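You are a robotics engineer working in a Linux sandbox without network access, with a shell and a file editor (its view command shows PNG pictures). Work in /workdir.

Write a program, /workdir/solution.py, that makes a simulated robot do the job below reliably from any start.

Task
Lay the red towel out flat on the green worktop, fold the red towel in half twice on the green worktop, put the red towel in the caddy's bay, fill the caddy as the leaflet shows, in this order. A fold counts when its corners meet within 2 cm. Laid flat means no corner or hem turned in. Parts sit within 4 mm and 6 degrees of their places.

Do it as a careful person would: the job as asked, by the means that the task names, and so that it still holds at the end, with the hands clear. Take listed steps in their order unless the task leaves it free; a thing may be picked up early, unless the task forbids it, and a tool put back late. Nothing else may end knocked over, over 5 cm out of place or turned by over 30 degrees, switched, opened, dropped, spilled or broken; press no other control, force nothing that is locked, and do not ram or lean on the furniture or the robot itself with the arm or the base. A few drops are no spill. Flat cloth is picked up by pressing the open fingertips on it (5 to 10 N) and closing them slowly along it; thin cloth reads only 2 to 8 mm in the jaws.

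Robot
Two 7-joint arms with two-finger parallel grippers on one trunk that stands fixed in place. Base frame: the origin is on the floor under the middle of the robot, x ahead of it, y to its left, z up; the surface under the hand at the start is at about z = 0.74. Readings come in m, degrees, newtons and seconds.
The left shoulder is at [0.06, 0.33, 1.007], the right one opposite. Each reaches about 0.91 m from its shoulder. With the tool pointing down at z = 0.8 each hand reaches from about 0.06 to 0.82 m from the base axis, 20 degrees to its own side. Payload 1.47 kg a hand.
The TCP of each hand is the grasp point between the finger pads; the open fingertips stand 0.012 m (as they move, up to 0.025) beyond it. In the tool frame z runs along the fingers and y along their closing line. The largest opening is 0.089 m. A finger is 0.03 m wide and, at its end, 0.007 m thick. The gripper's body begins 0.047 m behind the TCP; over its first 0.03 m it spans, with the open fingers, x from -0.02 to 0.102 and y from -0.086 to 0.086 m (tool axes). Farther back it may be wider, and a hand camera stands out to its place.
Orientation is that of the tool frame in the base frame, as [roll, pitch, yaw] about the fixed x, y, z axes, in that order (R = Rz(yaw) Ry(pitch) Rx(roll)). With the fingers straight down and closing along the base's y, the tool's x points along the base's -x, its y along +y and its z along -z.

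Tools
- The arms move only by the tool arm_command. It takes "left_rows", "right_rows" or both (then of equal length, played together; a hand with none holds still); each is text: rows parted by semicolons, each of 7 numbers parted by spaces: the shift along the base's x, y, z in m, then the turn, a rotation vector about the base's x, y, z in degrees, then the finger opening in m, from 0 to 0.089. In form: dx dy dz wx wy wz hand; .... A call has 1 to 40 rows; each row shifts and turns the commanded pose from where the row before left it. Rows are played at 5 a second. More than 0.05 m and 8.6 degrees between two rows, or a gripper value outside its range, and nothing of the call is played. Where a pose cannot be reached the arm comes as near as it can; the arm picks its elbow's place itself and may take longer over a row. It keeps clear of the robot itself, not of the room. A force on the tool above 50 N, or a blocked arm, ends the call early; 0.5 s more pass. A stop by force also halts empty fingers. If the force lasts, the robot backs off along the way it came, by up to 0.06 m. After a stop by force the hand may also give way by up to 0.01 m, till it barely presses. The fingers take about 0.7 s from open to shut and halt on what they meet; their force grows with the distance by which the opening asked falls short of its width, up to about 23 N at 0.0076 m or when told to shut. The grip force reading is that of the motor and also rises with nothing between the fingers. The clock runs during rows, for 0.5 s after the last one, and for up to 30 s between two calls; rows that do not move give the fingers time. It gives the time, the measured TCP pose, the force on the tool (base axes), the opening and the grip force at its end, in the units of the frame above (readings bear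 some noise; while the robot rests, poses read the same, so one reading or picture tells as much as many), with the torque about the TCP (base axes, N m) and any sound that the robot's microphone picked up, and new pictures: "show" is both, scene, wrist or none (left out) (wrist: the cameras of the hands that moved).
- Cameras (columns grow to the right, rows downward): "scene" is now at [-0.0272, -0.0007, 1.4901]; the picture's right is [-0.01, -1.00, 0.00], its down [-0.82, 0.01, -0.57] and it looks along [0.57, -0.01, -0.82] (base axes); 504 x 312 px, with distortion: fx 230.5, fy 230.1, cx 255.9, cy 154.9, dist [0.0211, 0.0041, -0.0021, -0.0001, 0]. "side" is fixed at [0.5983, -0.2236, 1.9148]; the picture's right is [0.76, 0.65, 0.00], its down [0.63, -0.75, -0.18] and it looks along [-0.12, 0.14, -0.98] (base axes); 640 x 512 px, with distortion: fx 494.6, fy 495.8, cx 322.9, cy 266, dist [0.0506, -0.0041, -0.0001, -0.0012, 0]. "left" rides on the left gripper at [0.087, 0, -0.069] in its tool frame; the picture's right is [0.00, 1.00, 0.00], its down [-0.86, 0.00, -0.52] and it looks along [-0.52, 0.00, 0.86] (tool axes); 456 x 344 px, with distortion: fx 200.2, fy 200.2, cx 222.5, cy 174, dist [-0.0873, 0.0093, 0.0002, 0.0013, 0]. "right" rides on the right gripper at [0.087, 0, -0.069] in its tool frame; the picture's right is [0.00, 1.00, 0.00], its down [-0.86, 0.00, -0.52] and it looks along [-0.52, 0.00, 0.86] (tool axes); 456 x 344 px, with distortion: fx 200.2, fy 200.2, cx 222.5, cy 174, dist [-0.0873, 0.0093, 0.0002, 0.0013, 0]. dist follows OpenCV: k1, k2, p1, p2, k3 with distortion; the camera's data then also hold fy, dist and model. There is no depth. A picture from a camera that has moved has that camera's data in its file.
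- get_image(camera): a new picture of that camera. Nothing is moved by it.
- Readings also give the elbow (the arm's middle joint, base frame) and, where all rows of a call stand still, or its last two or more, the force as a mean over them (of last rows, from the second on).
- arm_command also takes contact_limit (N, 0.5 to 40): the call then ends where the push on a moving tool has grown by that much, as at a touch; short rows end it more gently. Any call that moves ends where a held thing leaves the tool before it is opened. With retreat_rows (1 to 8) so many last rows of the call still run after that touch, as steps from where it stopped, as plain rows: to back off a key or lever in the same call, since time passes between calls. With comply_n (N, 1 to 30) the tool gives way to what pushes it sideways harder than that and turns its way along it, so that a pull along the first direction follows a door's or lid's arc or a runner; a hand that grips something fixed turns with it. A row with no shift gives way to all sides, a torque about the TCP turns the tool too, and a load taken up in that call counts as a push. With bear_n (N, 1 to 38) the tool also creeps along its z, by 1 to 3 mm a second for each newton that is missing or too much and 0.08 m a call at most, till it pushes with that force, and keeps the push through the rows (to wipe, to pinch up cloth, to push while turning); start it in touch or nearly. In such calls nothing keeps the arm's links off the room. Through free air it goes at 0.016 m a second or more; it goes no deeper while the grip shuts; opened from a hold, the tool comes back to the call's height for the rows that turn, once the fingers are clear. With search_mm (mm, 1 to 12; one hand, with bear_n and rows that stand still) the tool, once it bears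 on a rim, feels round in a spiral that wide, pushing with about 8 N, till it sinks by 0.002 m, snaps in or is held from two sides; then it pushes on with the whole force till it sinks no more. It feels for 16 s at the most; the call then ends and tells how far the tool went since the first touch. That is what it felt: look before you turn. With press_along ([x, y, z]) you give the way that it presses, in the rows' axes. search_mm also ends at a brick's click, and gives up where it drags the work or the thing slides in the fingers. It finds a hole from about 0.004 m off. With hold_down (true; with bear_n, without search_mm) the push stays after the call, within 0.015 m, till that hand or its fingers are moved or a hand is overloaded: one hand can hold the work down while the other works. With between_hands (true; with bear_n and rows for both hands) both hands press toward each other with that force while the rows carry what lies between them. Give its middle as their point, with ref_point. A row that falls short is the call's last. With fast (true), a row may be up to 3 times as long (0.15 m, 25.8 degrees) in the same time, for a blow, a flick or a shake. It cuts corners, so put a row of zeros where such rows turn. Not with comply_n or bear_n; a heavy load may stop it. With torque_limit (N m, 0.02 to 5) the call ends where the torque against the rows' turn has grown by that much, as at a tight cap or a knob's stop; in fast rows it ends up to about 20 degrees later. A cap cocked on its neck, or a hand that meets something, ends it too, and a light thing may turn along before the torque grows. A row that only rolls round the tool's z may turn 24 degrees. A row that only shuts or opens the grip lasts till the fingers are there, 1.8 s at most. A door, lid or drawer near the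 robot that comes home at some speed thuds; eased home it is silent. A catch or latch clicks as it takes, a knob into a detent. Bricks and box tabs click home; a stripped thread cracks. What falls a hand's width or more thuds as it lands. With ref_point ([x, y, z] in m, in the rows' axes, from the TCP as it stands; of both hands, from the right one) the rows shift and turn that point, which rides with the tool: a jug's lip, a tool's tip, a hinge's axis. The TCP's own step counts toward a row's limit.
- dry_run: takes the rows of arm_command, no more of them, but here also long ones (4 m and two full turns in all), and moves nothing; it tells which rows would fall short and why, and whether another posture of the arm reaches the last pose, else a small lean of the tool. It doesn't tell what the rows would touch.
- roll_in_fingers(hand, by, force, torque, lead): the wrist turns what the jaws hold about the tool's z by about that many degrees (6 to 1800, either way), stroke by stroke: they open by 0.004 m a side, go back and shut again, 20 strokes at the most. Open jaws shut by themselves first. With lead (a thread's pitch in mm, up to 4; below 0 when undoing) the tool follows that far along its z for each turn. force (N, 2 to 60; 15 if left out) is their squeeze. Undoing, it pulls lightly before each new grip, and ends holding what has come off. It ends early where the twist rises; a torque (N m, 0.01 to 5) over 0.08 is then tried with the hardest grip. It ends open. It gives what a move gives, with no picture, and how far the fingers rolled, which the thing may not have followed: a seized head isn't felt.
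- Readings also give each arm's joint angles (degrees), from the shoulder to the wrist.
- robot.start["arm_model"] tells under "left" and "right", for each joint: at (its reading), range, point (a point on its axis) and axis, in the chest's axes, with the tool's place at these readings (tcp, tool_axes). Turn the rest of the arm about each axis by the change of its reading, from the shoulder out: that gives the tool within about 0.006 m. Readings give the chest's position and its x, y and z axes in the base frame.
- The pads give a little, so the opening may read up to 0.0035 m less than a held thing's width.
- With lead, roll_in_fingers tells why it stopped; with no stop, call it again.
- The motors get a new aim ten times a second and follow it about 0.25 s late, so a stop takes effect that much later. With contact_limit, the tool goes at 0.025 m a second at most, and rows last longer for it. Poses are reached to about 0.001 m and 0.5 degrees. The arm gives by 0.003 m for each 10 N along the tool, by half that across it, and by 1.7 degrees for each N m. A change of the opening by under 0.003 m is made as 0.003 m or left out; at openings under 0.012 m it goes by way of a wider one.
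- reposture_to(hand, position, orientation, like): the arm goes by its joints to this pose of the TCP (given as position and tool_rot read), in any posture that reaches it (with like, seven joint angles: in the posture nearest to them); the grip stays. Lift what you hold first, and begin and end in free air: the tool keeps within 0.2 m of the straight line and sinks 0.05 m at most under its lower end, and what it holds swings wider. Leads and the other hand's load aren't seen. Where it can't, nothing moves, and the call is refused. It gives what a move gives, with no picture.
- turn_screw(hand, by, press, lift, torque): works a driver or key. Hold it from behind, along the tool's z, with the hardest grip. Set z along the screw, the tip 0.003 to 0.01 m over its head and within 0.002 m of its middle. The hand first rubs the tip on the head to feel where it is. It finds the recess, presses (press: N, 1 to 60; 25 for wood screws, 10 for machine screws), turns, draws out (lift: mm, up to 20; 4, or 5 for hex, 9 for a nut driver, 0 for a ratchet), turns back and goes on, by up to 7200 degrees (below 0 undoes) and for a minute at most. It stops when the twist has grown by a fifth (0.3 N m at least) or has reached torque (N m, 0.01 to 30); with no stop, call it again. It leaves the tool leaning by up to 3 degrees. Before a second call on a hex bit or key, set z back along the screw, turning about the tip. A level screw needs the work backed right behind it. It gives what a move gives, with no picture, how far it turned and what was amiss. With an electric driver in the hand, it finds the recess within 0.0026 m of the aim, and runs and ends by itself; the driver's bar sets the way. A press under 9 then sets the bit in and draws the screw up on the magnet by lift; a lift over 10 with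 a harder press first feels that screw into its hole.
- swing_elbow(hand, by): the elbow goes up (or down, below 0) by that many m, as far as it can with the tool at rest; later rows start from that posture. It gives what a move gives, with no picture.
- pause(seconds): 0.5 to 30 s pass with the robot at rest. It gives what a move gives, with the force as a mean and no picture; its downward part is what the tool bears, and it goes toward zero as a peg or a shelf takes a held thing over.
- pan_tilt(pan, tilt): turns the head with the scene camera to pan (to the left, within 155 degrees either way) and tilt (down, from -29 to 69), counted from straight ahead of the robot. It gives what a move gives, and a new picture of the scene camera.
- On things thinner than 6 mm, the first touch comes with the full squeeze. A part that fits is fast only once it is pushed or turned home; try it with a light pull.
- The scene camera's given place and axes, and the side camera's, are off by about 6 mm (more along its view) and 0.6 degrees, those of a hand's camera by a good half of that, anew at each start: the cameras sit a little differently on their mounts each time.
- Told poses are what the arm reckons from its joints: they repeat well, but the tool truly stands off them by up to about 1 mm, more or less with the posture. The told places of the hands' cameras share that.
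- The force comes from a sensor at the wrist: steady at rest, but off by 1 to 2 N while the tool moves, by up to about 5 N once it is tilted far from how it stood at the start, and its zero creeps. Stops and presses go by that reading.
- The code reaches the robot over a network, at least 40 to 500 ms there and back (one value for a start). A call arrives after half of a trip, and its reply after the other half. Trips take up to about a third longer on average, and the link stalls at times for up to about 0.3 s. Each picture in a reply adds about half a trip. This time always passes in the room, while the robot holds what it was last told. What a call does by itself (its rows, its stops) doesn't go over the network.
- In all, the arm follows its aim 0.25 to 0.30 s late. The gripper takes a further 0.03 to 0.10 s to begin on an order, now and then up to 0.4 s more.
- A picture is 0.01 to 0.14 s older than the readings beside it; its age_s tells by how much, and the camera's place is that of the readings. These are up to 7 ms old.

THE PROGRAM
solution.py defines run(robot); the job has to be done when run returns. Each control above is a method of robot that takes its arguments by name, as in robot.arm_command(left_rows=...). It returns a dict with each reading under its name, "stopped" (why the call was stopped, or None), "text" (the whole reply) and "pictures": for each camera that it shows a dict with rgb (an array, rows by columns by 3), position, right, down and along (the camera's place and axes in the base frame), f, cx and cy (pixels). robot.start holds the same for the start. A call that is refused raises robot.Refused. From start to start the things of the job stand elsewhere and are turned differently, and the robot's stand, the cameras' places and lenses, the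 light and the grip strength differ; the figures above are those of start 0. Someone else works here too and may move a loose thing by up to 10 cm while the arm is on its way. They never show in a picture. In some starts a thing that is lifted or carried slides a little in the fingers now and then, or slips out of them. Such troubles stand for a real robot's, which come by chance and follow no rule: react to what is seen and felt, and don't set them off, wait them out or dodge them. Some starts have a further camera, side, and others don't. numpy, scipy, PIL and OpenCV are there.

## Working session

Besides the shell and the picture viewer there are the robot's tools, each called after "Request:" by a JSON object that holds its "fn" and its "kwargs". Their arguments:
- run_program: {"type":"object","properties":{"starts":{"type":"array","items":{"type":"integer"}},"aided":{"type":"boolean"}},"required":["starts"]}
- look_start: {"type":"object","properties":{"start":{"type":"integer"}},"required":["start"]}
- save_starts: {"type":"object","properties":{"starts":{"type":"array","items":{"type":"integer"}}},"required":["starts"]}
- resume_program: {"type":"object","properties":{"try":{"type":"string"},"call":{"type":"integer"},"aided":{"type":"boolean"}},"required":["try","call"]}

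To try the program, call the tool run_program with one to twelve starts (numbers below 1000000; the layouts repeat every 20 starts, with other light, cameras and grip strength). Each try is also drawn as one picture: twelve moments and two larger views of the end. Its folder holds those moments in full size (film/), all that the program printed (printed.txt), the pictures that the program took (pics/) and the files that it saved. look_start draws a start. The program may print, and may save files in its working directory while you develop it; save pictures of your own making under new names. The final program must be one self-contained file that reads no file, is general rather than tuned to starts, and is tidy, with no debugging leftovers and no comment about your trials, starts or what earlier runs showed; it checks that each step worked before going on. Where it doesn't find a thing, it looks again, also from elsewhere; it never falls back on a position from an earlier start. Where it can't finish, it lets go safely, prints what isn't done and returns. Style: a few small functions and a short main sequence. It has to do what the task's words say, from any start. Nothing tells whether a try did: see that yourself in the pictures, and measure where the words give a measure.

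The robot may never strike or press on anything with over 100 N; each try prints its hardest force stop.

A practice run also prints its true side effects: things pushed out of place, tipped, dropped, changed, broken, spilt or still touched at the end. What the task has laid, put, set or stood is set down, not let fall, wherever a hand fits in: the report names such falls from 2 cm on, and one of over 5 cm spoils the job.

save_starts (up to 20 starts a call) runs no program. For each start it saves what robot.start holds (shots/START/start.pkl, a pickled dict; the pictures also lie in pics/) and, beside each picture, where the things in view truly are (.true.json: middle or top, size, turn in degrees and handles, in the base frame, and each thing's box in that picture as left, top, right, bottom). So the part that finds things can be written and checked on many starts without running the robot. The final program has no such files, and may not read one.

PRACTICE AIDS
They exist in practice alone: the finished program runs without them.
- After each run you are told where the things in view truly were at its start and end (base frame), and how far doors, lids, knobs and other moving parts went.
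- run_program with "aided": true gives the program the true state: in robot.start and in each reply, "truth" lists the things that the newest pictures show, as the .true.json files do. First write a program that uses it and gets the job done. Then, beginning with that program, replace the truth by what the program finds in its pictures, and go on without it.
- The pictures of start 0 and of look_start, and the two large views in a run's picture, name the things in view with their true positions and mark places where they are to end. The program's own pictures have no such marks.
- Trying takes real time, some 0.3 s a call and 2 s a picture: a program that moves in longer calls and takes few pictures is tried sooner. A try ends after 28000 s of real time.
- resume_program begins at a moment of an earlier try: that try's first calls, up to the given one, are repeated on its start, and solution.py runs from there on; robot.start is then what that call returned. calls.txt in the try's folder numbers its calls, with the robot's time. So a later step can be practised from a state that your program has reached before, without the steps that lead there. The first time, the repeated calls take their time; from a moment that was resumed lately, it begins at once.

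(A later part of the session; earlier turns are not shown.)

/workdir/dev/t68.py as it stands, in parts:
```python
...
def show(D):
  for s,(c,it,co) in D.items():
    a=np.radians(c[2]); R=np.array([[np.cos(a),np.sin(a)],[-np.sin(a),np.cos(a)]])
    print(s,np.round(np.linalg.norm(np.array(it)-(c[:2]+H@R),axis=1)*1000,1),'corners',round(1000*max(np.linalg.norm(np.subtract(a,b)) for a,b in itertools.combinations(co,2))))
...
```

View /workdir/view/f427.png

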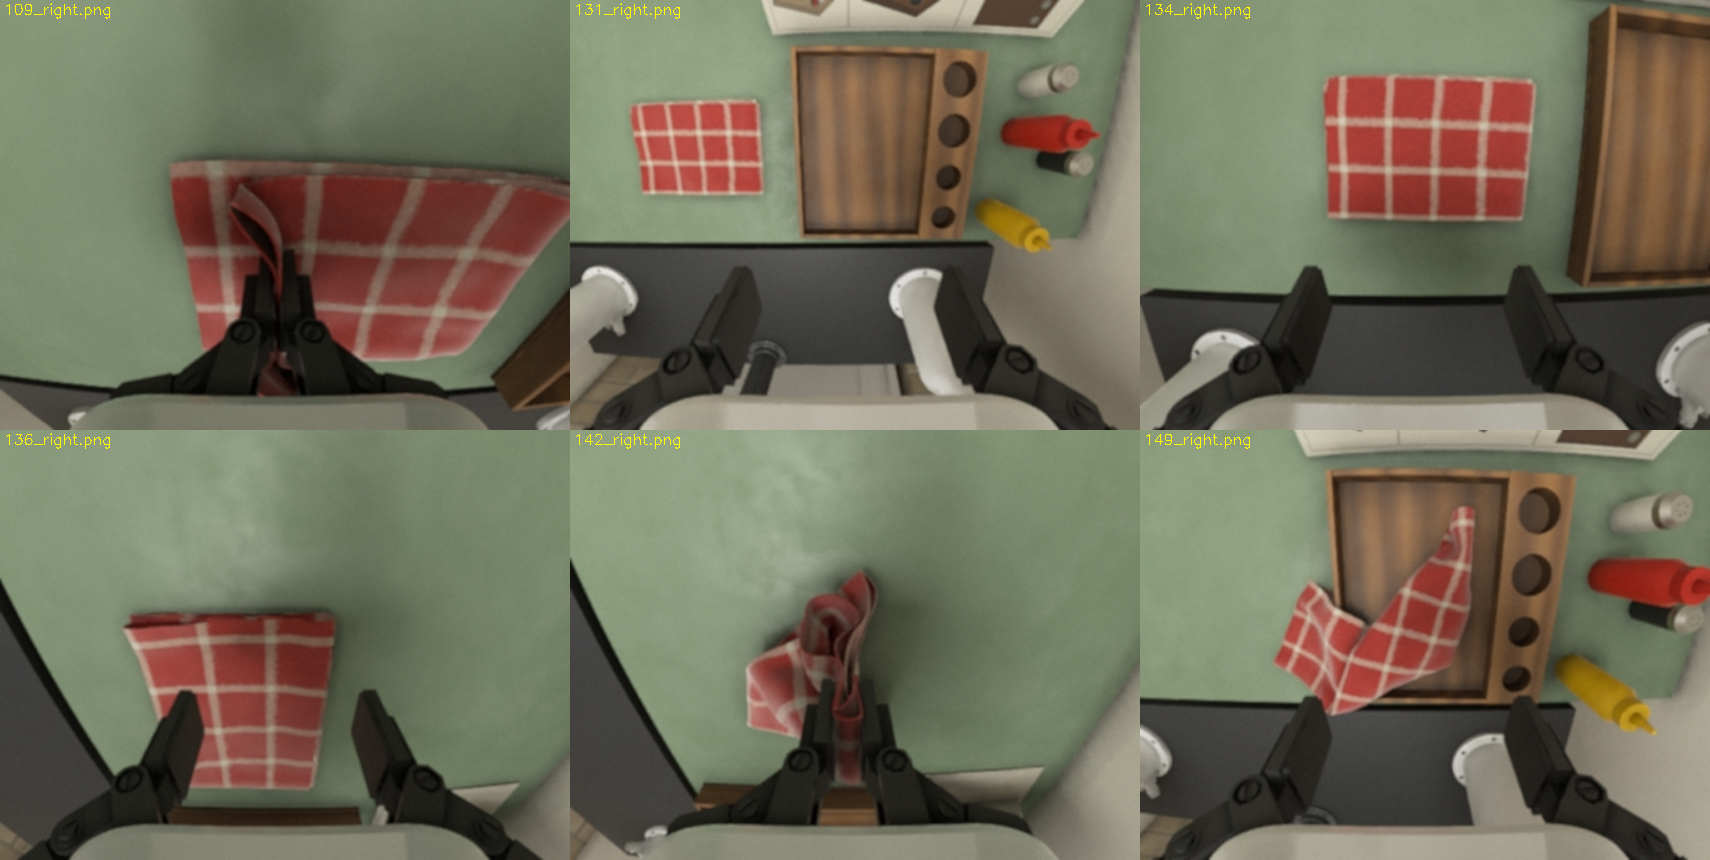

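```bash
cd /workdir; python3 - <<'EOF'
import cv2,numpy as np,glob
d='runs/081_start425/pics/'
ims=[]
for n in ('111_right','133_right','136_right','142_right','154_right','156_right'):
    im=cv2.imread(d+n+'.png')[20:300,50:410]; im=cv2.resize(im,(570,430),interpolation=cv2.INTER_CUBIC); cv2.putText(im,n,(3,14),0,0.5,(0,255,255),1); ims.append(im)
cv2.imwrite('view/f425.png',np.vstack([np.hstack(ims[:3]),np.hstack(ims[3:])]))
EOF
for f in $(grep -l 'left behind' runs/0[67]*/log.txt); do echo "$f: $(grep -B2 -A2 'left behind' $f | grep -E 'pinched|left behind|bay' | cut -c1-60 | tr '\n' '|')"; done; sed -n 95,204p src/a_base.py
```

```text
runs/064_start162/log.txt: left behind 0.02|
runs/064_start165/log.txt: left behind 0.09|
runs/064_start166/log.txt: left behind 0.11|
runs/064_start167/log.txt: left behind 0.02|
runs/064_start168/log.txt: left behind 0.05|
runs/064_start169/log.txt: left behind 0.1|
runs/064_start170/log.txt: left behind 0.07|
runs/064_start171/log.txt: left behind 0.08|
runs/064_start172/log.txt: left behind 0.03|
runs/065_start173/log.txt: left behind 0.17|
runs/065_start174/log.txt: left behind 0.24|
runs/065_start175/log.txt: left behind 0.16|
runs/065_start176/log.txt: left behind 0.07|
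runs/065_start177/log.txt: left behind 0.03|
runs/065_start178/log.txt: left behind 0.36|
runs/065_start179/log.txt: left behind 0.21|
runs/065_start181/log.txt: left behind 0.06|
runs/065_start182/log.txt: left behind 0.0|
runs/065_start183/log.txt: left behind 0.02|
runs/065_start184/log.txt: left behind 0.05|
runs/065_start185/log.txt: left behind 0.12|
runs/066_start186/log.txt: left behind 0.08|
runs/066_start187/log.txt: left behind 0.1|
runs/066_start188/log.txt: left behind 0.04|
runs/066_start189/log.txt: left behind 0.21|
runs/066_start190/log.txt: left behind 0.06|
runs/066_start191/log.txt: left behind 0.0|
runs/066_start192/log.txt: left behind 0.0|
runs/066_start193/log.txt: left behind 0.06|
runs/066_start194/log.txt: left behind 0.08|
runs/066_start195/log.txt: left behind 0.03|
runs/066_start196/log.txt: left behind 0.11|
runs/066_start197/log.txt: left behind 0.0|
runs/075_start224/log.txt: left behind 0.09|
runs/075_start227/log.txt: left behind 0.26|
runs/075_start229/log.txt: left behind 0.09|
    way = unit(azimuth(hand, p) if toward is None else toward)
    leant = (changed(p, lean=p[4:6] + extra * way) for extra in sorted(range(-60, 61), key=abs))
    return next((q for q in leant if reachable(hand, q)), p)


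def turnable(hand, xy, heading):
    """The heading nearest to the wanted one that the wrist's last joint allows at this place."""
    return azimuth(hand, xy) + np.clip(wrap(heading - azimuth(hand, xy)), -165, 165)


# ---------------------------------------------------------------- arms

class Arms:
    """Moves the hands through poses and takes their pictures."""

    def __init__(self, robot):
        self.robot = robot
        self.state = robot.start
        self.opening = {LEFT: OPEN, RIGHT: OPEN}
        self.camera_shift = {LEFT: np.zeros(3), RIGHT: np.zeros(3)}
        self.n = 0; self.things = {}  #DEV
        for h in self.opening:  #DEV
            self.opening[h] = 0.0 if self.state[h + '_finger_force'] > 8 or self.state[h + '_grip_width'] < 0.009 else min(OPEN, self.state[h + '_grip_width'])  #DEV

    def at(self, hand):
        turn = Rotation.from_euler("xyz", self.state[hand + "_tool_rot"], degrees=True)
        along = turn.apply([0, 0, 1])
        lean = unit(bearing(along)) * np.degrees(np.arccos(np.clip(-along[2], -1, 1)))
        heading = bearing((Rotation.from_rotvec([-lean[1], lean[0], 0], degrees=True) * turn).apply([1, 0, 0]))
        place = self.state[hand + "_position"]
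        wound = azimuth(hand, place) + self.state[hand + "_joint angles"][6] * SIDE[hand]
        return pose(place, place[2], wound + wrap(heading - wound), self.opening[hand], lean)

    def width(self, hand):
        return self.state[hand + "_grip_width"]

    def twisted(self, hand):
        """Whether the upper arm has rolled so far that the shoulder will soon be at its end."""
        return abs(self.state[hand + "_joint angles"][2]) > 75

    def lags(self, hand, p):
        """Whether the shoulder points so far inward of a pose that the elbow would swing out on the way there."""
        return self.state[hand + "_joint angles"][0] + SIDE[hand] * azimuth(hand, p) > 42

    def call(self, control, **arguments):
        try:
            self.state = control(**arguments)
        except self.robot.Refused as refusal:
            raise Failed(f"the robot refused a move ({refusal})")

    def move(self, paths, step=0.045, rest=0, **options):
        """Go through each hand's list of poses, leg by leg together; tells whether the hands fell short."""
        paths = {hand: np.vstack([self.at(hand), path]) for hand, path in paths.items()}
        rows = {hand: [] for hand in paths}
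        for leg in range(len(next(iter(paths.values()))) - 1):
            spans = [path[leg + 1] - path[leg] for path in paths.values()]
            count = max(max(length(s[:3]) / step, (abs(s[3]) + length(s[4:6])) / 8, 1) for s in spans)
            for hand, path in paths.items():
                poses = np.linspace(path[leg], path[leg + 1], int(np.ceil(count)) + 1)
                rows[hand] += [[*(b[:3] - a[:3]), *(attitude(b) * attitude(a).inv()).as_rotvec(degrees=True), b[6]]
                               for a, b in zip(poses, poses[1:])]
        self.play({hand: r + [[0] * 6 + r[-1][6:]] * rest for hand, r in rows.items()}, **options)
        return bool(self.state["stopped"]) or any(length(self.at(hand)[:3] - path[-1, :3]) > 0.012 for hand, path in paths.items())

    def play(self, rows, **options):
        """Play rows in calls that each turn the hands by a limited angle, since the elbows swing along."""
        rows = {hand: np.array(r, float) for hand, r in rows.items()}
        while len(next(iter(rows.values()))):
            count = min(40, *(np.sum(np.cumsum(abs(r[:, 5])) < 95) for r in rows.values()))
            for hand in rows:
                self.mind_elbow(hand)
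            texts = {hand + "_rows": ";".join(" ".join(f"{v:.5f}" for v in row) for row in r[:count]) for hand, r in rows.items()}
            t0 = self.state['time_s']  #DEV
            self.call(self.robot.arm_command, **texts, **options)
            self.opening.update({hand: r[:count][-1, 6] for hand, r in rows.items()})
            self.n += 1; s = self.state  #DEV
            short = [l[:130] for l in s['text'].split('\n') if 'out of reach' in l or 'sound' in l or 'clear of' in l or 'first touch' in l]  #DEV
            log(f"#{self.n} t={s['time_s']:.1f} ({s['time_s']-t0:.1f})", *[f"{h[0].upper()} {self.at(h)[:3]} {self.at(h)[3:6].round().astype(int)} F{s[h+'_force']} w{s[h+'_grip_width']} j{np.round(s[h+'_joint angles']).astype(int)}" for h in rows], (s['stopped'] or '')[:110], *short)  #DEV
            for t in s.get('truth') or []:  #DEV
                if t['name'] == 'red towel' and getattr(self, 'trace', 0): log('   T', np.round(np.array(t['own_corners']) * 1000).astype(int).tolist())  #DEV
            if self.state["stopped"]:
                return
            rows = {hand: r[count:] for hand, r in rows.items()}

    def mind_elbow(self, hand):
        """Raise an elbow that has swung aside, where it might meet a wall."""
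        reach = wrist(hand, self.at(hand))
        elbow = self.state[hand + "_elbow"] - SHOULDER[hand]
        aside = elbow[:2] @ unit(bearing(reach) + 90)
        if abs(aside) > 0.02 + 0.35 * length(np.cross(elbow, reach)) / length(reach):
            self.raise_elbow(hand)

    def raise_elbow(self, hand):
        elbow = self.state[hand + "_elbow"] - SHOULDER[hand]  #DEV
        self.call(self.robot.swing_elbow, hand=hand, by=0.3)
        self.n += 1; log(f"#{self.n} t={self.state['time_s']:.1f} swing", hand, elbow, self.state[hand + '_elbow'] - SHOULDER[hand], self.state[hand + '_joint angles'], self.state['stopped'])  #DEV

    def unwind(self, hand, p):
        """Go by the joints to a pose, with the elbow up and the wrist in the middle of its range."""
        swing = -SIDE[hand] * azimuth(hand, p)
        self.call(self.robot.reposture_to, hand=hand, position=list(p[:3]), like=[swing, -30, 0, 135, 0, 60, swing],
                  orientation=list(attitude(p).as_euler("xyz", degrees=True)))
        self.n += 1; log(f"#{self.n} t={self.state['time_s']:.1f} reposture", hand, self.state[hand + '_joint angles'], self.state['stopped'])  #DEV

    def look(self, hand):
        reply = self.robot.get_image(camera=hand)
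        self.n += 1; self.things.update({t['name']: t for t in reply.get('truth') or []})  #DEV
        pickle.dump({'pic': reply['pictures'][hand], 'truth': dict(self.things), 'at': self.at(hand), 'hand': hand, 'shift': self.camera_shift[hand], 'width': self.width(hand)}, open(f'p{self.n:03d}.pkl', 'wb'))  #DEV
        t = self.things.get('red towel'); log(f'#{self.n} look', hand, *([np.round(np.array(t['own_corners']) * 1000).astype(int).tolist(), t['lies_open']] if t else []))  #DEV
        return View(reply["pictures"][hand], self.camera_shift[hand], self.width(hand))
```

View /workdir/view/f425.png

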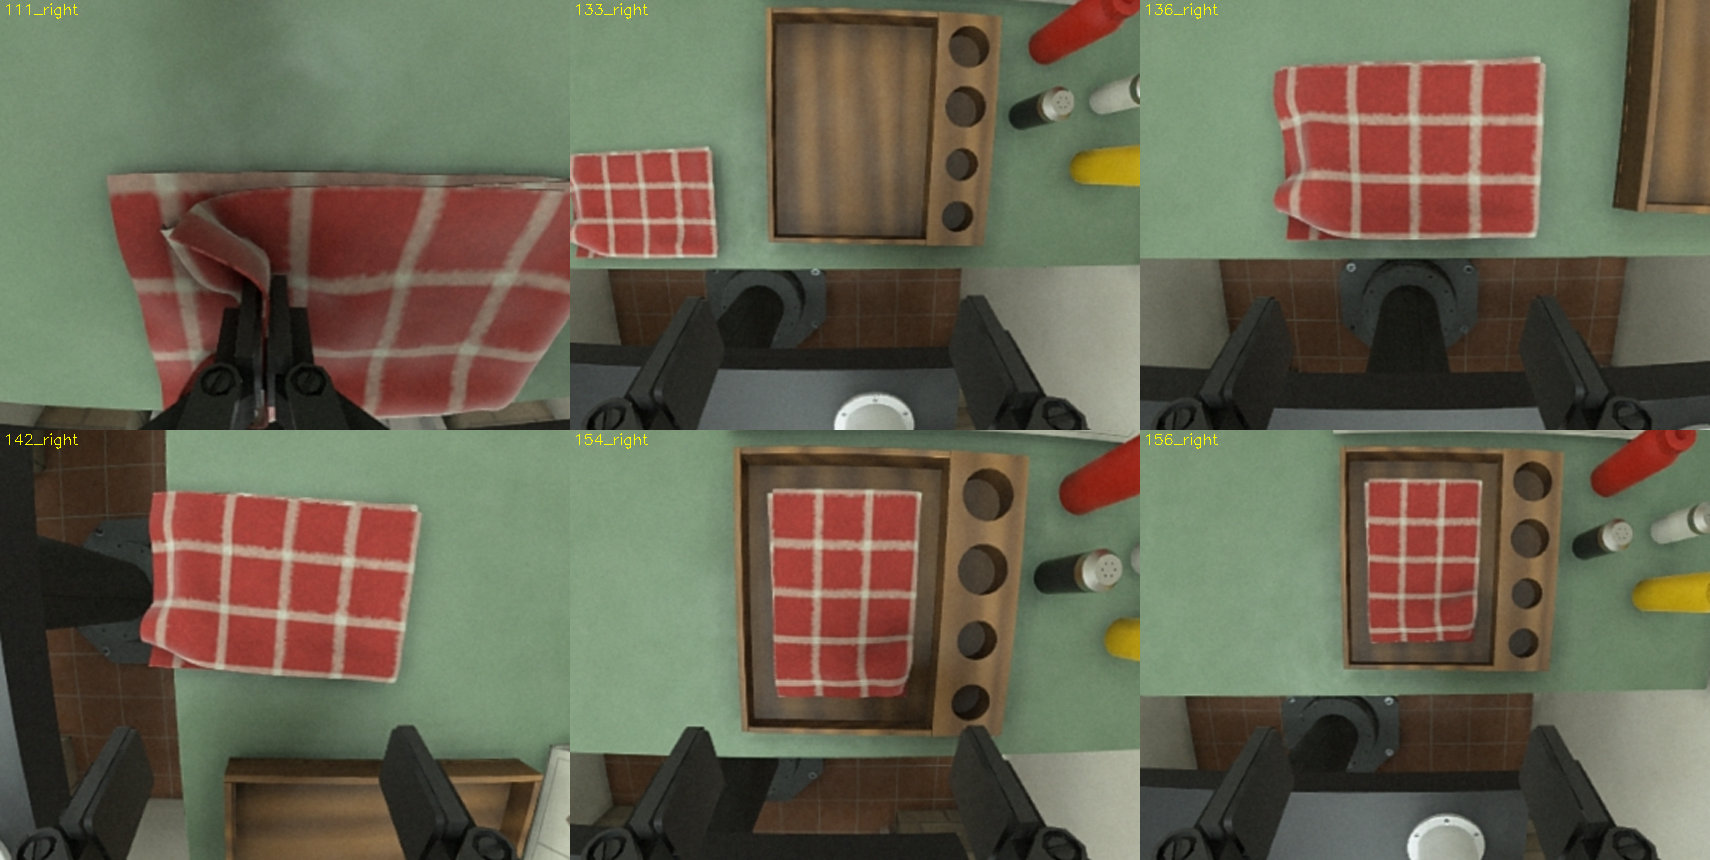

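```bash
cd /workdir; python3 - <<'EOF'
import glob,re,ast,itertools,numpy as np
for f in sorted(glob.glob('runs/06[3-6]*/log.txt')+glob.glob('runs/075*/log.txt')):
    L=open(f).read().split('\n')
    idx=[i for i,l in enumerate(L) if l.startswith('left behind')]
    if not idx: continue
    st=[i for i,l in enumerate(L[:idx[0]]) if l.startswith('stack')]
    out=[]
    for l in L[st[0] if st else idx[0]-12:]:
        if l.startswith('pinched'): out.append('P'+l[8:30])
        elif l.startswith('left behind'): out.append('lb'+l[11:])
        elif l.startswith('bay'): out.append(l); 
        elif l.startswith('stowed'): break
    sp=[]
    for l in L[idx[0]-14:]:
        m=re.search(r'(\[\[.*\]\])',l)
        if m and ('look' in l or 'snap' in l.lower() or ' T' in l[:6]):
            try:
                c=np.array(ast.literal_eval(m.group(1)))
                if c.shape==(4,3): sp.append(round(max(np.linalg.norm(a-b) for a,b in itertools.combinations(c,2))))
            except Exception: pass
        if l.startswith('stowed'): break
    print(f[5:17],' '.join(out),sp[-9:])
EOF
```

```text
064_start162 P[0.0066] lb 0.02 bay 6130 0 [20, 33, 33, 35, 30, 30, 29, 29, 29]
064_start165 P[0.0111] lb 0.09 bay 5893 0 [13, 13, 14, 13, 14, 14, 60, 60, 60]
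064_start166 P[0.0117] lb 0.11 bay 6423 0 [8, 9, 9, 10, 11, 11, 14, 14, 13]
064_start167 P[0.0099] lb 0.02 bay 6021 0 [16, 21, 21, 21, 18, 18, 16, 16, 16]
064_start168 P[0.0081] lb 0.05 bay 5657 0 [5, 5, 5, 8, 8, 8, 14, 14, 12]
064_start169 P[0.0112] lb 0.1 bay 6277 0 [12, 12, 12, 14, 14, 14, 15, 15, 14]
064_start170 P[0.0092] lb 0.07 bay 5670 0 [2, 3, 3, 4, 4, 4, 12, 12, 20]
064_start171 P[0.0104] lb 0.08 bay 6304 0 [5, 6, 6, 5, 5, 5, 24, 24, 25]
064_start172 P[0.0077] lb 0.03 bay 5649 0 [6, 14, 14, 16, 14, 14, 10, 10, 9]
065_start173 P[0.0108] lb 0.17 bay 6294 0 [23, 23, 18, 18, 18, 22, 21, 27, 24]
065_start174 P[0.0112] lb 0.24 bay 5853 0 [9, 9, 12, 16, 16, 15, 15, 15, 13]
065_start175 P[0.0112] lb 0.16 bay 6537 2108 [10, 10, 13, 18, 18, 349, 238, 238, 239]
065_start176 P[0.0112] lb 0.07 bay 5970 0 [9, 9, 9, 19, 19, 19, 19, 11, 11]
065_start177 P[0.0108] lb 0.03 bay 5346 0 [6, 6, 5, 7, 7, 8, 8, 8, 10]
065_start178 P[0.0116] lb 0.36 [17, 17, 17, 26, 26, 13, 13, 13]
065_start179 P[0.0112] lb 0.21 bay 6061 0 [10, 10, 13, 18, 18, 19, 22, 21, 36]
065_start181 P[0.0107] lb 0.06 bay 5631 0 [9, 9, 8, 17, 16, 17, 18, 17, 13]
065_start182 P[0.0112] lb 0.0 bay 6411 0 [12, 12, 9, 9, 9, 9, 10, 18, 13]
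065_start183 P[0.0068] lb 0.02 bay 5907 0 [12, 12, 15, 21, 20, 22, 19, 13, 13]
065_start184 P[0.0112] lb 0.05 bay 6315 0 [5, 5, 8, 8, 8, 8, 9, 10, 9]
065_start185 P[0.0121] lb 0.12 bay 6193 0 [10, 10, 12, 11, 11, 16, 19, 17, 17]
066_start186 P[0.0127] lb 0.08 bay 4434 0 [12, 12, 7, 16, 17, 17, 21, 20, 16]
066_start187 P[0.0084] lb 0.1 bay 5515 0 [10, 10, 14, 15, 15, 13, 13, 29, 34]
066_start188 P[0.0088] lb 0.04 bay 5652 0 [12, 12, 11, 10, 11, 10, 9, 34, 34]
066_start189 P[0.0121] lb 0.21 bay 5505 0 [12, 12, 15, 21, 21, 20, 21, 17, 16]
066_start190 P[0.0088] lb 0.06 bay 5508 0 [16, 16, 15, 15, 15, 16, 16, 22, 31]
066_start191 P[0.005] lb 0.0 bay 4818 0 [39, 39, 39, 145, 145, 225, 97, 101, 105]
066_start192 P[0.0065] lb 0.0 bay 6170 0 [46, 46, 49, 48, 48, 48, 50, 46, 46]
066_start193 P[0.0084] lb 0.06 bay 5358 0 [7, 7, 11, 15, 15, 14, 14, 13, 12]
066_start194 P[0.0132] lb 0.08 bay 6151 0 [7, 7, 10, 10, 10, 9, 10, 14, 14]
066_start195 P[0.0128] lb 0.03 bay 5643 0 [9, 9, 14, 18, 18, 19, 21, 18, 12]
066_start196 P[0.0121] lb 0.11 bay 6260 0 [18, 18, 18, 18, 18, 17, 22, 29, 28]
066_start197 P[0.0136] lb 0.0 bay 5804 0 [10, 10, 9, 11, 11, 11, 9, 23, 12]
075_start224 P[0.0112] lb 0.09 bay 5426 0 [8, 8, 10, 11, 11, 11, 11, 17, 14]
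075_start227 P[0.0112] lb 0.26 bay 6071 1225 [11, 11, 14, 22, 22, 318, 202, 227, 227]
075_start229 P[0.0115] lb 0.09 bay 6175 0 [13, 13, 11, 10, 10, 11, 12, 15, 14]
```

Request:
{"fn": "run_program", "kwargs": {"starts": [432,433,434,435], "aided": false}}

```text
start 432: the program ran to its end; ended at 606 s after 263 calls; force stops 0; side effects: none; picture: runs/082_start432/film.png
truly, at the start (base frame, m): red towel middle [0.523, 0.395, 0.756], its own corners [[0.462, 0.449, 0.741], [0.446, 0.302, 0.741], [0.613, 0.292, 0.741], [0.666, 0.489, 0.741]], 34% lying open; green worktop top [0.56, 0.05, 0.74], turned 90.0 degrees; caddy's bay top [0.456, -0.18, 0.746], turned -93.0 degrees; barbecue caddy middle [0.454, -0.214, 0.757], turned -93.0 degrees; ketchup bottle middle [0.444, -0.554, 0.818], turned -80.0 degrees; mustard bottle middle [0.433, -0.45, 0.818], turned 172.0 degrees; salt pot middle [0.536, -0.424, 0.781], turned -120.0 degrees; pepper pot middle [0.327, -0.501, 0.781], turned -82.0 degrees; leaflet middle [0.73, -0.274, 0.873], turned -90.0 degrees
truly, at the end (base frame, m): red towel middle [0.452, -0.184, 0.749], its own corners [[0.35, -0.112, 0.752], [0.349, -0.115, 0.75], [0.346, -0.115, 0.748], [0.347, -0.117, 0.747]], 25% lying open; green worktop top [0.56, 0.05, 0.74], turned 90.0 degrees; caddy's bay top [0.456, -0.18, 0.746], turned -93.0 degrees; barbecue caddy middle [0.454, -0.214, 0.757], turned -93.0 degrees; ketchup bottle middle [0.551, -0.319, 0.824], turned -90.0 degrees; mustard bottle middle [0.479, -0.316, 0.824], turned -178.0 degrees; salt pot middle [0.41, -0.311, 0.787], turned 140.0 degrees; pepper pot middle [0.345, -0.308, 0.787], turned -63.0 degrees
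The job is done.

start 433: the program ran to its end; ended at 567 s after 248 calls; force stops 0; side effects: none; picture: runs/082_start433/film.png
truly, at the start (base frame, m): red towel middle [0.636, 0.329, 0.757], its own corners [[0.572, 0.376, 0.741], [0.568, 0.236, 0.741], [0.712, 0.212, 0.741], [0.807, 0.415, 0.741]], 35% lying open; green worktop top [0.66, -0.05, 0.74], turned 90.0 degrees; caddy's bay top [0.568, -0.23, 0.746], turned -97.0 degrees; barbecue caddy middle [0.564, -0.264, 0.757], turned -97.0 degrees; ketchup bottle middle [0.502, -0.673, 0.818], turned -18.0 degrees; mustard bottle middle [0.444, -0.602, 0.818], turned -175.0 degrees; salt pot middle [0.656, -0.513, 0.781], turned -95.0 degrees; pepper pot middle [0.431, -0.472, 0.781], turned -17.0 degrees
truly, at the end (base frame, m): red towel middle [0.565, -0.23, 0.749], its own corners [[0.467, -0.154, 0.751], [0.462, -0.157, 0.75], [0.464, -0.152, 0.748], [0.463, -0.154, 0.747]], 26% lying open; green worktop top [0.66, -0.05, 0.74], turned 90.0 degrees; caddy's bay top [0.568, -0.23, 0.746], turned -97.0 degrees; barbecue caddy middle [0.564, -0.264, 0.757], turned -97.0 degrees; ketchup bottle middle [0.653, -0.374, 0.824], turned 2.0 degrees; mustard bottle middle [0.584, -0.367, 0.824], turned -145.0 degrees; salt pot middle [0.514, -0.357, 0.787], turned 155.0 degrees; pepper pot middle [0.446, -0.348, 0.787], turned -7.0 degrees
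The job is done.

start 434: the program ran to its end; ended at 441 s after 213 calls; force stops 0; side effects: none; picture: runs/082_start434/film.png
truly, at the start (base frame, m): red towel middle [0.505, 0.402, 0.757], its own corners [[0.456, 0.449, 0.741], [0.417, 0.357, 0.75], [0.579, 0.285, 0.741], [0.656, 0.476, 0.741]], 33% lying open; green worktop top [0.51, -0.05, 0.74], turned 90.0 degrees; caddy's bay top [0.404, -0.221, 0.746], turned -102.0 degrees; barbecue caddy middle [0.397, -0.254, 0.757], turned -102.0 degrees; ketchup bottle middle [0.288, -0.48, 0.818], turned -152.0 degrees; mustard bottle middle [0.401, -0.519, 0.818], turned -57.0 degrees; salt pot middle [0.321, -0.586, 0.781], turned -44.0 degrees; pepper pot middle [0.436, -0.625, 0.781], turned 158.0 degrees; leaflet middle [0.682, -0.356, 0.873], turned -90.0 degrees
truly, at the end (base frame, m): red towel middle [0.399, -0.225, 0.749], its own corners [[0.307, -0.136, 0.749], [0.309, -0.142, 0.747], [0.308, -0.137, 0.751], [0.305, -0.138, 0.75]], 26% lying open; green worktop top [0.51, -0.05, 0.74], turned 90.0 degrees; caddy's bay top [0.404, -0.221, 0.746], turned -102.0 degrees; barbecue caddy middle [0.397, -0.254, 0.757], turned -102.0 degrees; ketchup bottle middle [0.475, -0.372, 0.824], turned -152.0 degrees; mustard bottle middle [0.405, -0.358, 0.824], turned -38.0 degrees; salt pot middle [0.337, -0.343, 0.787], turned -5.0 degrees; pepper pot middle [0.273, -0.328, 0.787], turned 175.0 degrees; leaflet middle [0.682, -0.356, 0.873], turned -90.0 degrees
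The job is done.

start 435: the program ran to its end; ended at 559 s after 225 calls; force stops 0; side effects: none; picture: runs/082_start435/film.png
truly, at the start (base frame, m): red towel middle [0.66, 0.312, 0.757], its own corners [[0.624, 0.392, 0.741], [0.568, 0.256, 0.742], [0.686, 0.185, 0.741], [0.804, 0.343, 0.741]], 31% lying open; green worktop top [0.66, -0.1, 0.74], turned 90.0 degrees; caddy's bay top [0.542, -0.27, 0.746], turned -91.0 degrees; barbecue caddy middle [0.541, -0.304, 0.757], turned -91.0 degrees; ketchup bottle middle [0.502, -0.676, 0.818], turned -179.0 degrees; mustard bottle middle [0.548, -0.514, 0.818], turned -57.0 degrees; salt pot middle [0.648, -0.497, 0.781], turned -50.0 degrees; pepper pot middle [0.47, -0.562, 0.781], turned 12.0 degrees
truly, at the end (base frame, m): red towel middle [0.538, -0.275, 0.749], its own corners [[0.43, -0.206, 0.749], [0.432, -0.21, 0.747], [0.431, -0.212, 0.751], [0.427, -0.214, 0.749]], 27% lying open; green worktop top [0.66, -0.1, 0.74], turned 90.0 degrees; caddy's bay top [0.542, -0.27, 0.746], turned -91.0 degrees; barbecue caddy middle [0.541, -0.304, 0.757], turned -91.0 degrees; ketchup bottle middle [0.643, -0.404, 0.824], turned -169.0 degrees; mustard bottle middle [0.571, -0.405, 0.824], turned -46.0 degrees; salt pot middle [0.502, -0.403, 0.787], turned -169.0 degrees; pepper pot middle [0.435, -0.4, 0.787], turned 32.0 degrees
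The job is done.
```

```bash
cd /workdir; cat > dev/t82.py <<'EOF'
from t68 import show
D={432:([0.454,-0.214,-93],[[0.551,-0.319],[0.479,-0.316],[0.41,-0.311],[0.345,-0.308]],[[0.35,-0.112,0.752],[0.349,-0.115,0.75],[0.346,-0.115,0.748],[0.347,-0.117,0.747]]),
433:([0.564,-0.264,-97],[[0.653,-0.374],[0.584,-0.367],[0.514,-0.357],[0.446,-0.348]],[[0.467,-0.154,0.751],[0.462,-0.157,0.75],[0.464,-0.152,0.748],[0.463,-0.154,0.747]]),
434:([0.397,-0.254,-102],[[0.475,-0.372],[0.405,-0.358],[0.337,-0.343],[0.273,-0.328]],[[0.307,-0.136,0.749],[0.309,-0.142,0.747],[0.308,-0.137,0.751],[0.305,-0.138,0.75]]),
435:([0.541,-0.304,-91],[[0.643,-0.404],[0.571,-0.405],[0.502,-0.403],[0.435,-0.4]],[[0.43,-0.206,0.749],[0.432,-0.21,0.747],[0.431,-0.212,0.751],[0.427,-0.214,0.749]])}
show(D)
EOF
cd dev && python3 t82.py; cd ..
cmp solution.py runs/082_start435/solution.py && cmp solution.py runs/080_start412/solution.py && echo "same file in all 24 tries"
grep -nE 'DEV|truth|open\(|pickle|SNAP|log\(' solution.py | grep -v is_open
for d in runs/080_* runs/081_* runs/082_*; do echo "$d $(cat $d/printed.txt | cut -c1-70 | tr '\n' '|')"; done
python3 - <<'EOF'
import cv2,numpy as np,glob
ims=[]
for s in range(426,436):
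    d=glob.glob(f'runs/08*_start{s}')[0]
    im=cv2.imread(d+'/film.png')[600:1000,0:640]; im=cv2.resize(im,(480,300),interpolation=cv2.INTER_AREA)
    f=sorted(glob.glob(d+'/film/*.png'))[-1]; im=cv2.imread(f); h,w=im.shape[:2]
    im=cv2.resize(im[int(.08*h):int(.78*h),int(.42*w):int(.98*w)],(380,300),interpolation=cv2.INTER_CUBIC)
    cv2.putText(im,str(s),(3,16),0,0.6,(0,255,255),2); ims.append(im)
cv2.imwrite('view/last10.png',np.vstack([np.hstack(ims[:5]),np.hstack(ims[5:])]))
EOF
```

```text
432 [1.5 2.8 1.5 0.4] corners 8
433 [2.1 0.7 1.2 3.5] corners 6
434 [2.9 3.4 2.8 2.4] corners 7
435 [1.  1.6 0.5 1.5] corners 9
same file in all 24 tries
202:        tones = np.log(np.dstack([rgb[..., 0] / rgb[..., 1], rgb[..., 2] / rgb[..., 1], rgb.mean(-1)]))
runs/080_start412 The job is done.|
runs/080_start413 The job is done.|
runs/080_start414 The job is done.|
runs/080_start415 The job is done.|
runs/080_start416 The job is done.|
runs/080_start417 The job is done.|
runs/080_start418 The job is done.|
runs/080_start419 The job is done.|
runs/080_start420 The job is done.|
runs/080_start421 The job is done.|
runs/080_start422 The job is done.|
runs/080_start423 The job is done.|
runs/081_start424 The job is done.|
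runs/081_start425 The job is done.|
runs/081_start426 The job is done.|
runs/081_start427 Stopped, since the towel did not come to lie in the bay. Not done: lay|
runs/081_start428 The job is done.|
runs/081_start429 The job is done.|
runs/081_start430 The job is done.|
runs/081_start431 The job is done.|
runs/082_start432 The job is done.|
runs/082_start433 The job is done.|
runs/082_start434 The job is done.|
runs/082_start435 The job is done.|
```

View /workdir/view/last10.png

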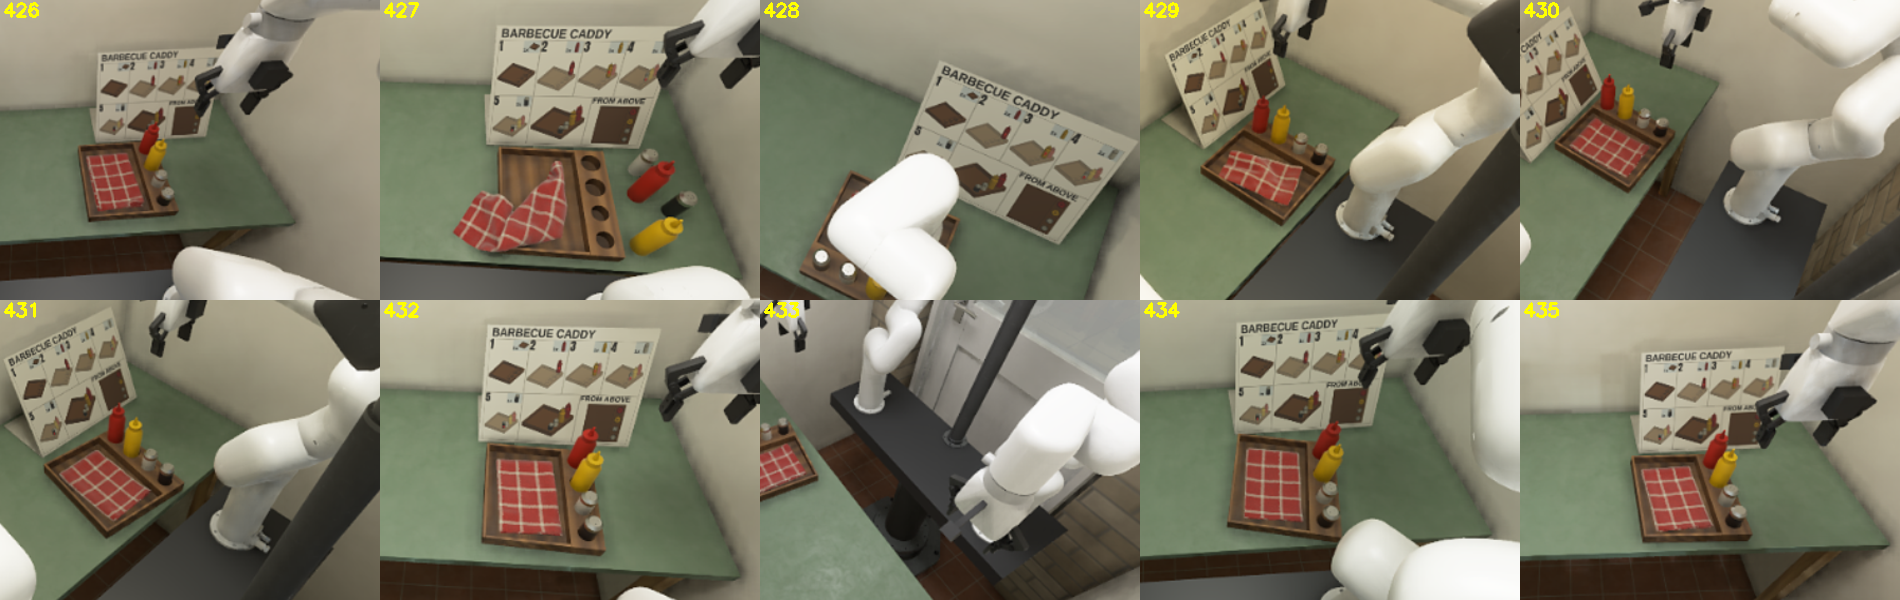

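```bash
cd /workdir; cat runs/08[012]_*/calls.txt | sed -E 's/^[0-9]+ [0-9.]+ s //' | sort | uniq -c | sort -rn | head; sed -n '/^def fill_hole/,$p' src/h_fill.py | grep -v '#DEV'; for d in runs/08[012]_*; do python3 - "$d" <<'EOF'
import sys,glob,json,os
d=sys.argv[1]
fs=sorted(glob.glob(d+'/pics/*.png'))
last_left=max(i for i,f in enumerate(fs) if 'left' in f)
print(d[5:], 'right-hand pictures after the last left-hand one:', len(fs)-1-last_left)
EOF
done
```

```text
   4356 arm_command
   1028 get_image
    252 swing_elbow
     70 reposture_to
def fill_hole(arms, room, index):
    for _ in range(12):
        scene = survey_items(arms, room, index)
        item, place = scene.places[index]
        if place.axis[2] < 0.5:
            stand_up(arms, scene, index)
        elif is_seated(scene, index) or move_to_hole(arms, scene, index):
            return
    raise Failed(f"the {item.name} did not go into its hole")
080_start412 right-hand pictures after the last left-hand one: 29
080_start413 right-hand pictures after the last left-hand one: 25
080_start414 right-hand pictures after the last left-hand one: 25
080_start415 right-hand pictures after the last left-hand one: 33
080_start416 right-hand pictures after the last left-hand one: 25
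080_start417 right-hand pictures after the last left-hand one: 25
080_start418 right-hand pictures after the last left-hand one: 25
080_start419 right-hand pictures after the last left-hand one: 25
080_start420 right-hand pictures after the last left-hand one: 25
080_start421 right-hand pictures after the last left-hand one: 25
080_start422 right-hand pictures after the last left-hand one: 25
080_start423 right-hand pictures after the last left-hand one: 25
081_start424 right-hand pictures after the last left-hand one: 26
081_start425 right-hand pictures after the last left-hand one: 25
081_start426 right-hand pictures after the last left-hand one: 26
081_start427 right-hand pictures after the last left-hand one: 6
081_start428 right-hand pictures after the last left-hand one: 29
081_start429 right-hand pictures after the last left-hand one: 34
081_start430 right-hand pictures after the last left-hand one: 25
081_start431 right-hand pictures after the last left-hand one: 25
082_start432 right-hand pictures after the last left-hand one: 25
082_start433 right-hand pictures after the last left-hand one: 25
082_start434 right-hand pictures after the last left-hand one: 25
082_start435 right-hand pictures after the last left-hand one: 25
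```

```bash
cd /workdir; python3 - <<'EOF'
import cv2,numpy as np,glob
for name,ds in (('a',('080_start412','080_start415')),('b',('081_start428','081_start429'))):
    rows=[]
    for d in ds:
        fs=sorted(glob.glob(f'runs/{d}/pics/*.png'))
        ll=max(i for i,f in enumerate(fs) if 'left' in f)
        fs=fs[ll+5:]
        ims=[]
        for f in fs:
            im=cv2.resize(cv2.imread(f)[0:290,40:420],(200,152),interpolation=cv2.INTER_AREA); cv2.putText(im,d[-3:]+':'+f[-13:-10],(3,12),0,0.45,(0,255,255),1); ims.append(im)
        while len(ims)%10: ims.append(ims[0]*0)
        rows+=[np.hstack(ims[i:i+10]) for i in range(0,len(ims),10)]
    cv2.imwrite(f'view/rep_{name}.png',np.vstack(rows))
EOF
sed -n '/^def move_to_hole/,/^def /p' src/h_fill.py | grep -v '#DEV'
```

```text
def move_to_hole(arms, scene, index):
    """One go at taking a standing item to its hole; tells whether it was felt to go in and is seen there."""
    item, place = scene.places[index]
    seat = best_grip(scene, item, on_caddy(scene.caddy, HOLES[index]), HOLE_FLOOR, 110)
    seat = aim_at_hole(arms, scene, index, seat)
    if seat is None or not pick_up(arms, scene, item, best_grip(scene, item, place.foot, place.foot[2], seat[3])):
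        let_go(arms, item)
        return False
    taken, seat = arms.at(RIGHT), changed(seat, opening=0)
    path = carrying_path(scene, item, *(changed(p, z=RIM + 0.014 + item.grip) for p in (taken, seat)))
    arms.move({RIGHT: path}, step=0.02)
    seated = holds(arms, item) and lower_into_hole(arms, item, seat)
    if holds(arms, item) and not seated:
        arms.move({RIGHT: path[::-1]}, step=0.02)
        set_down(arms, item, taken)
    else:
        let_go(arms, item)
    seen = aim_at_item(arms, scene, item, seat) if seated else None
    return seen is not None and length(seen[:2] - seat[:2]) < 0.006


def lying_grips(item, place):
```

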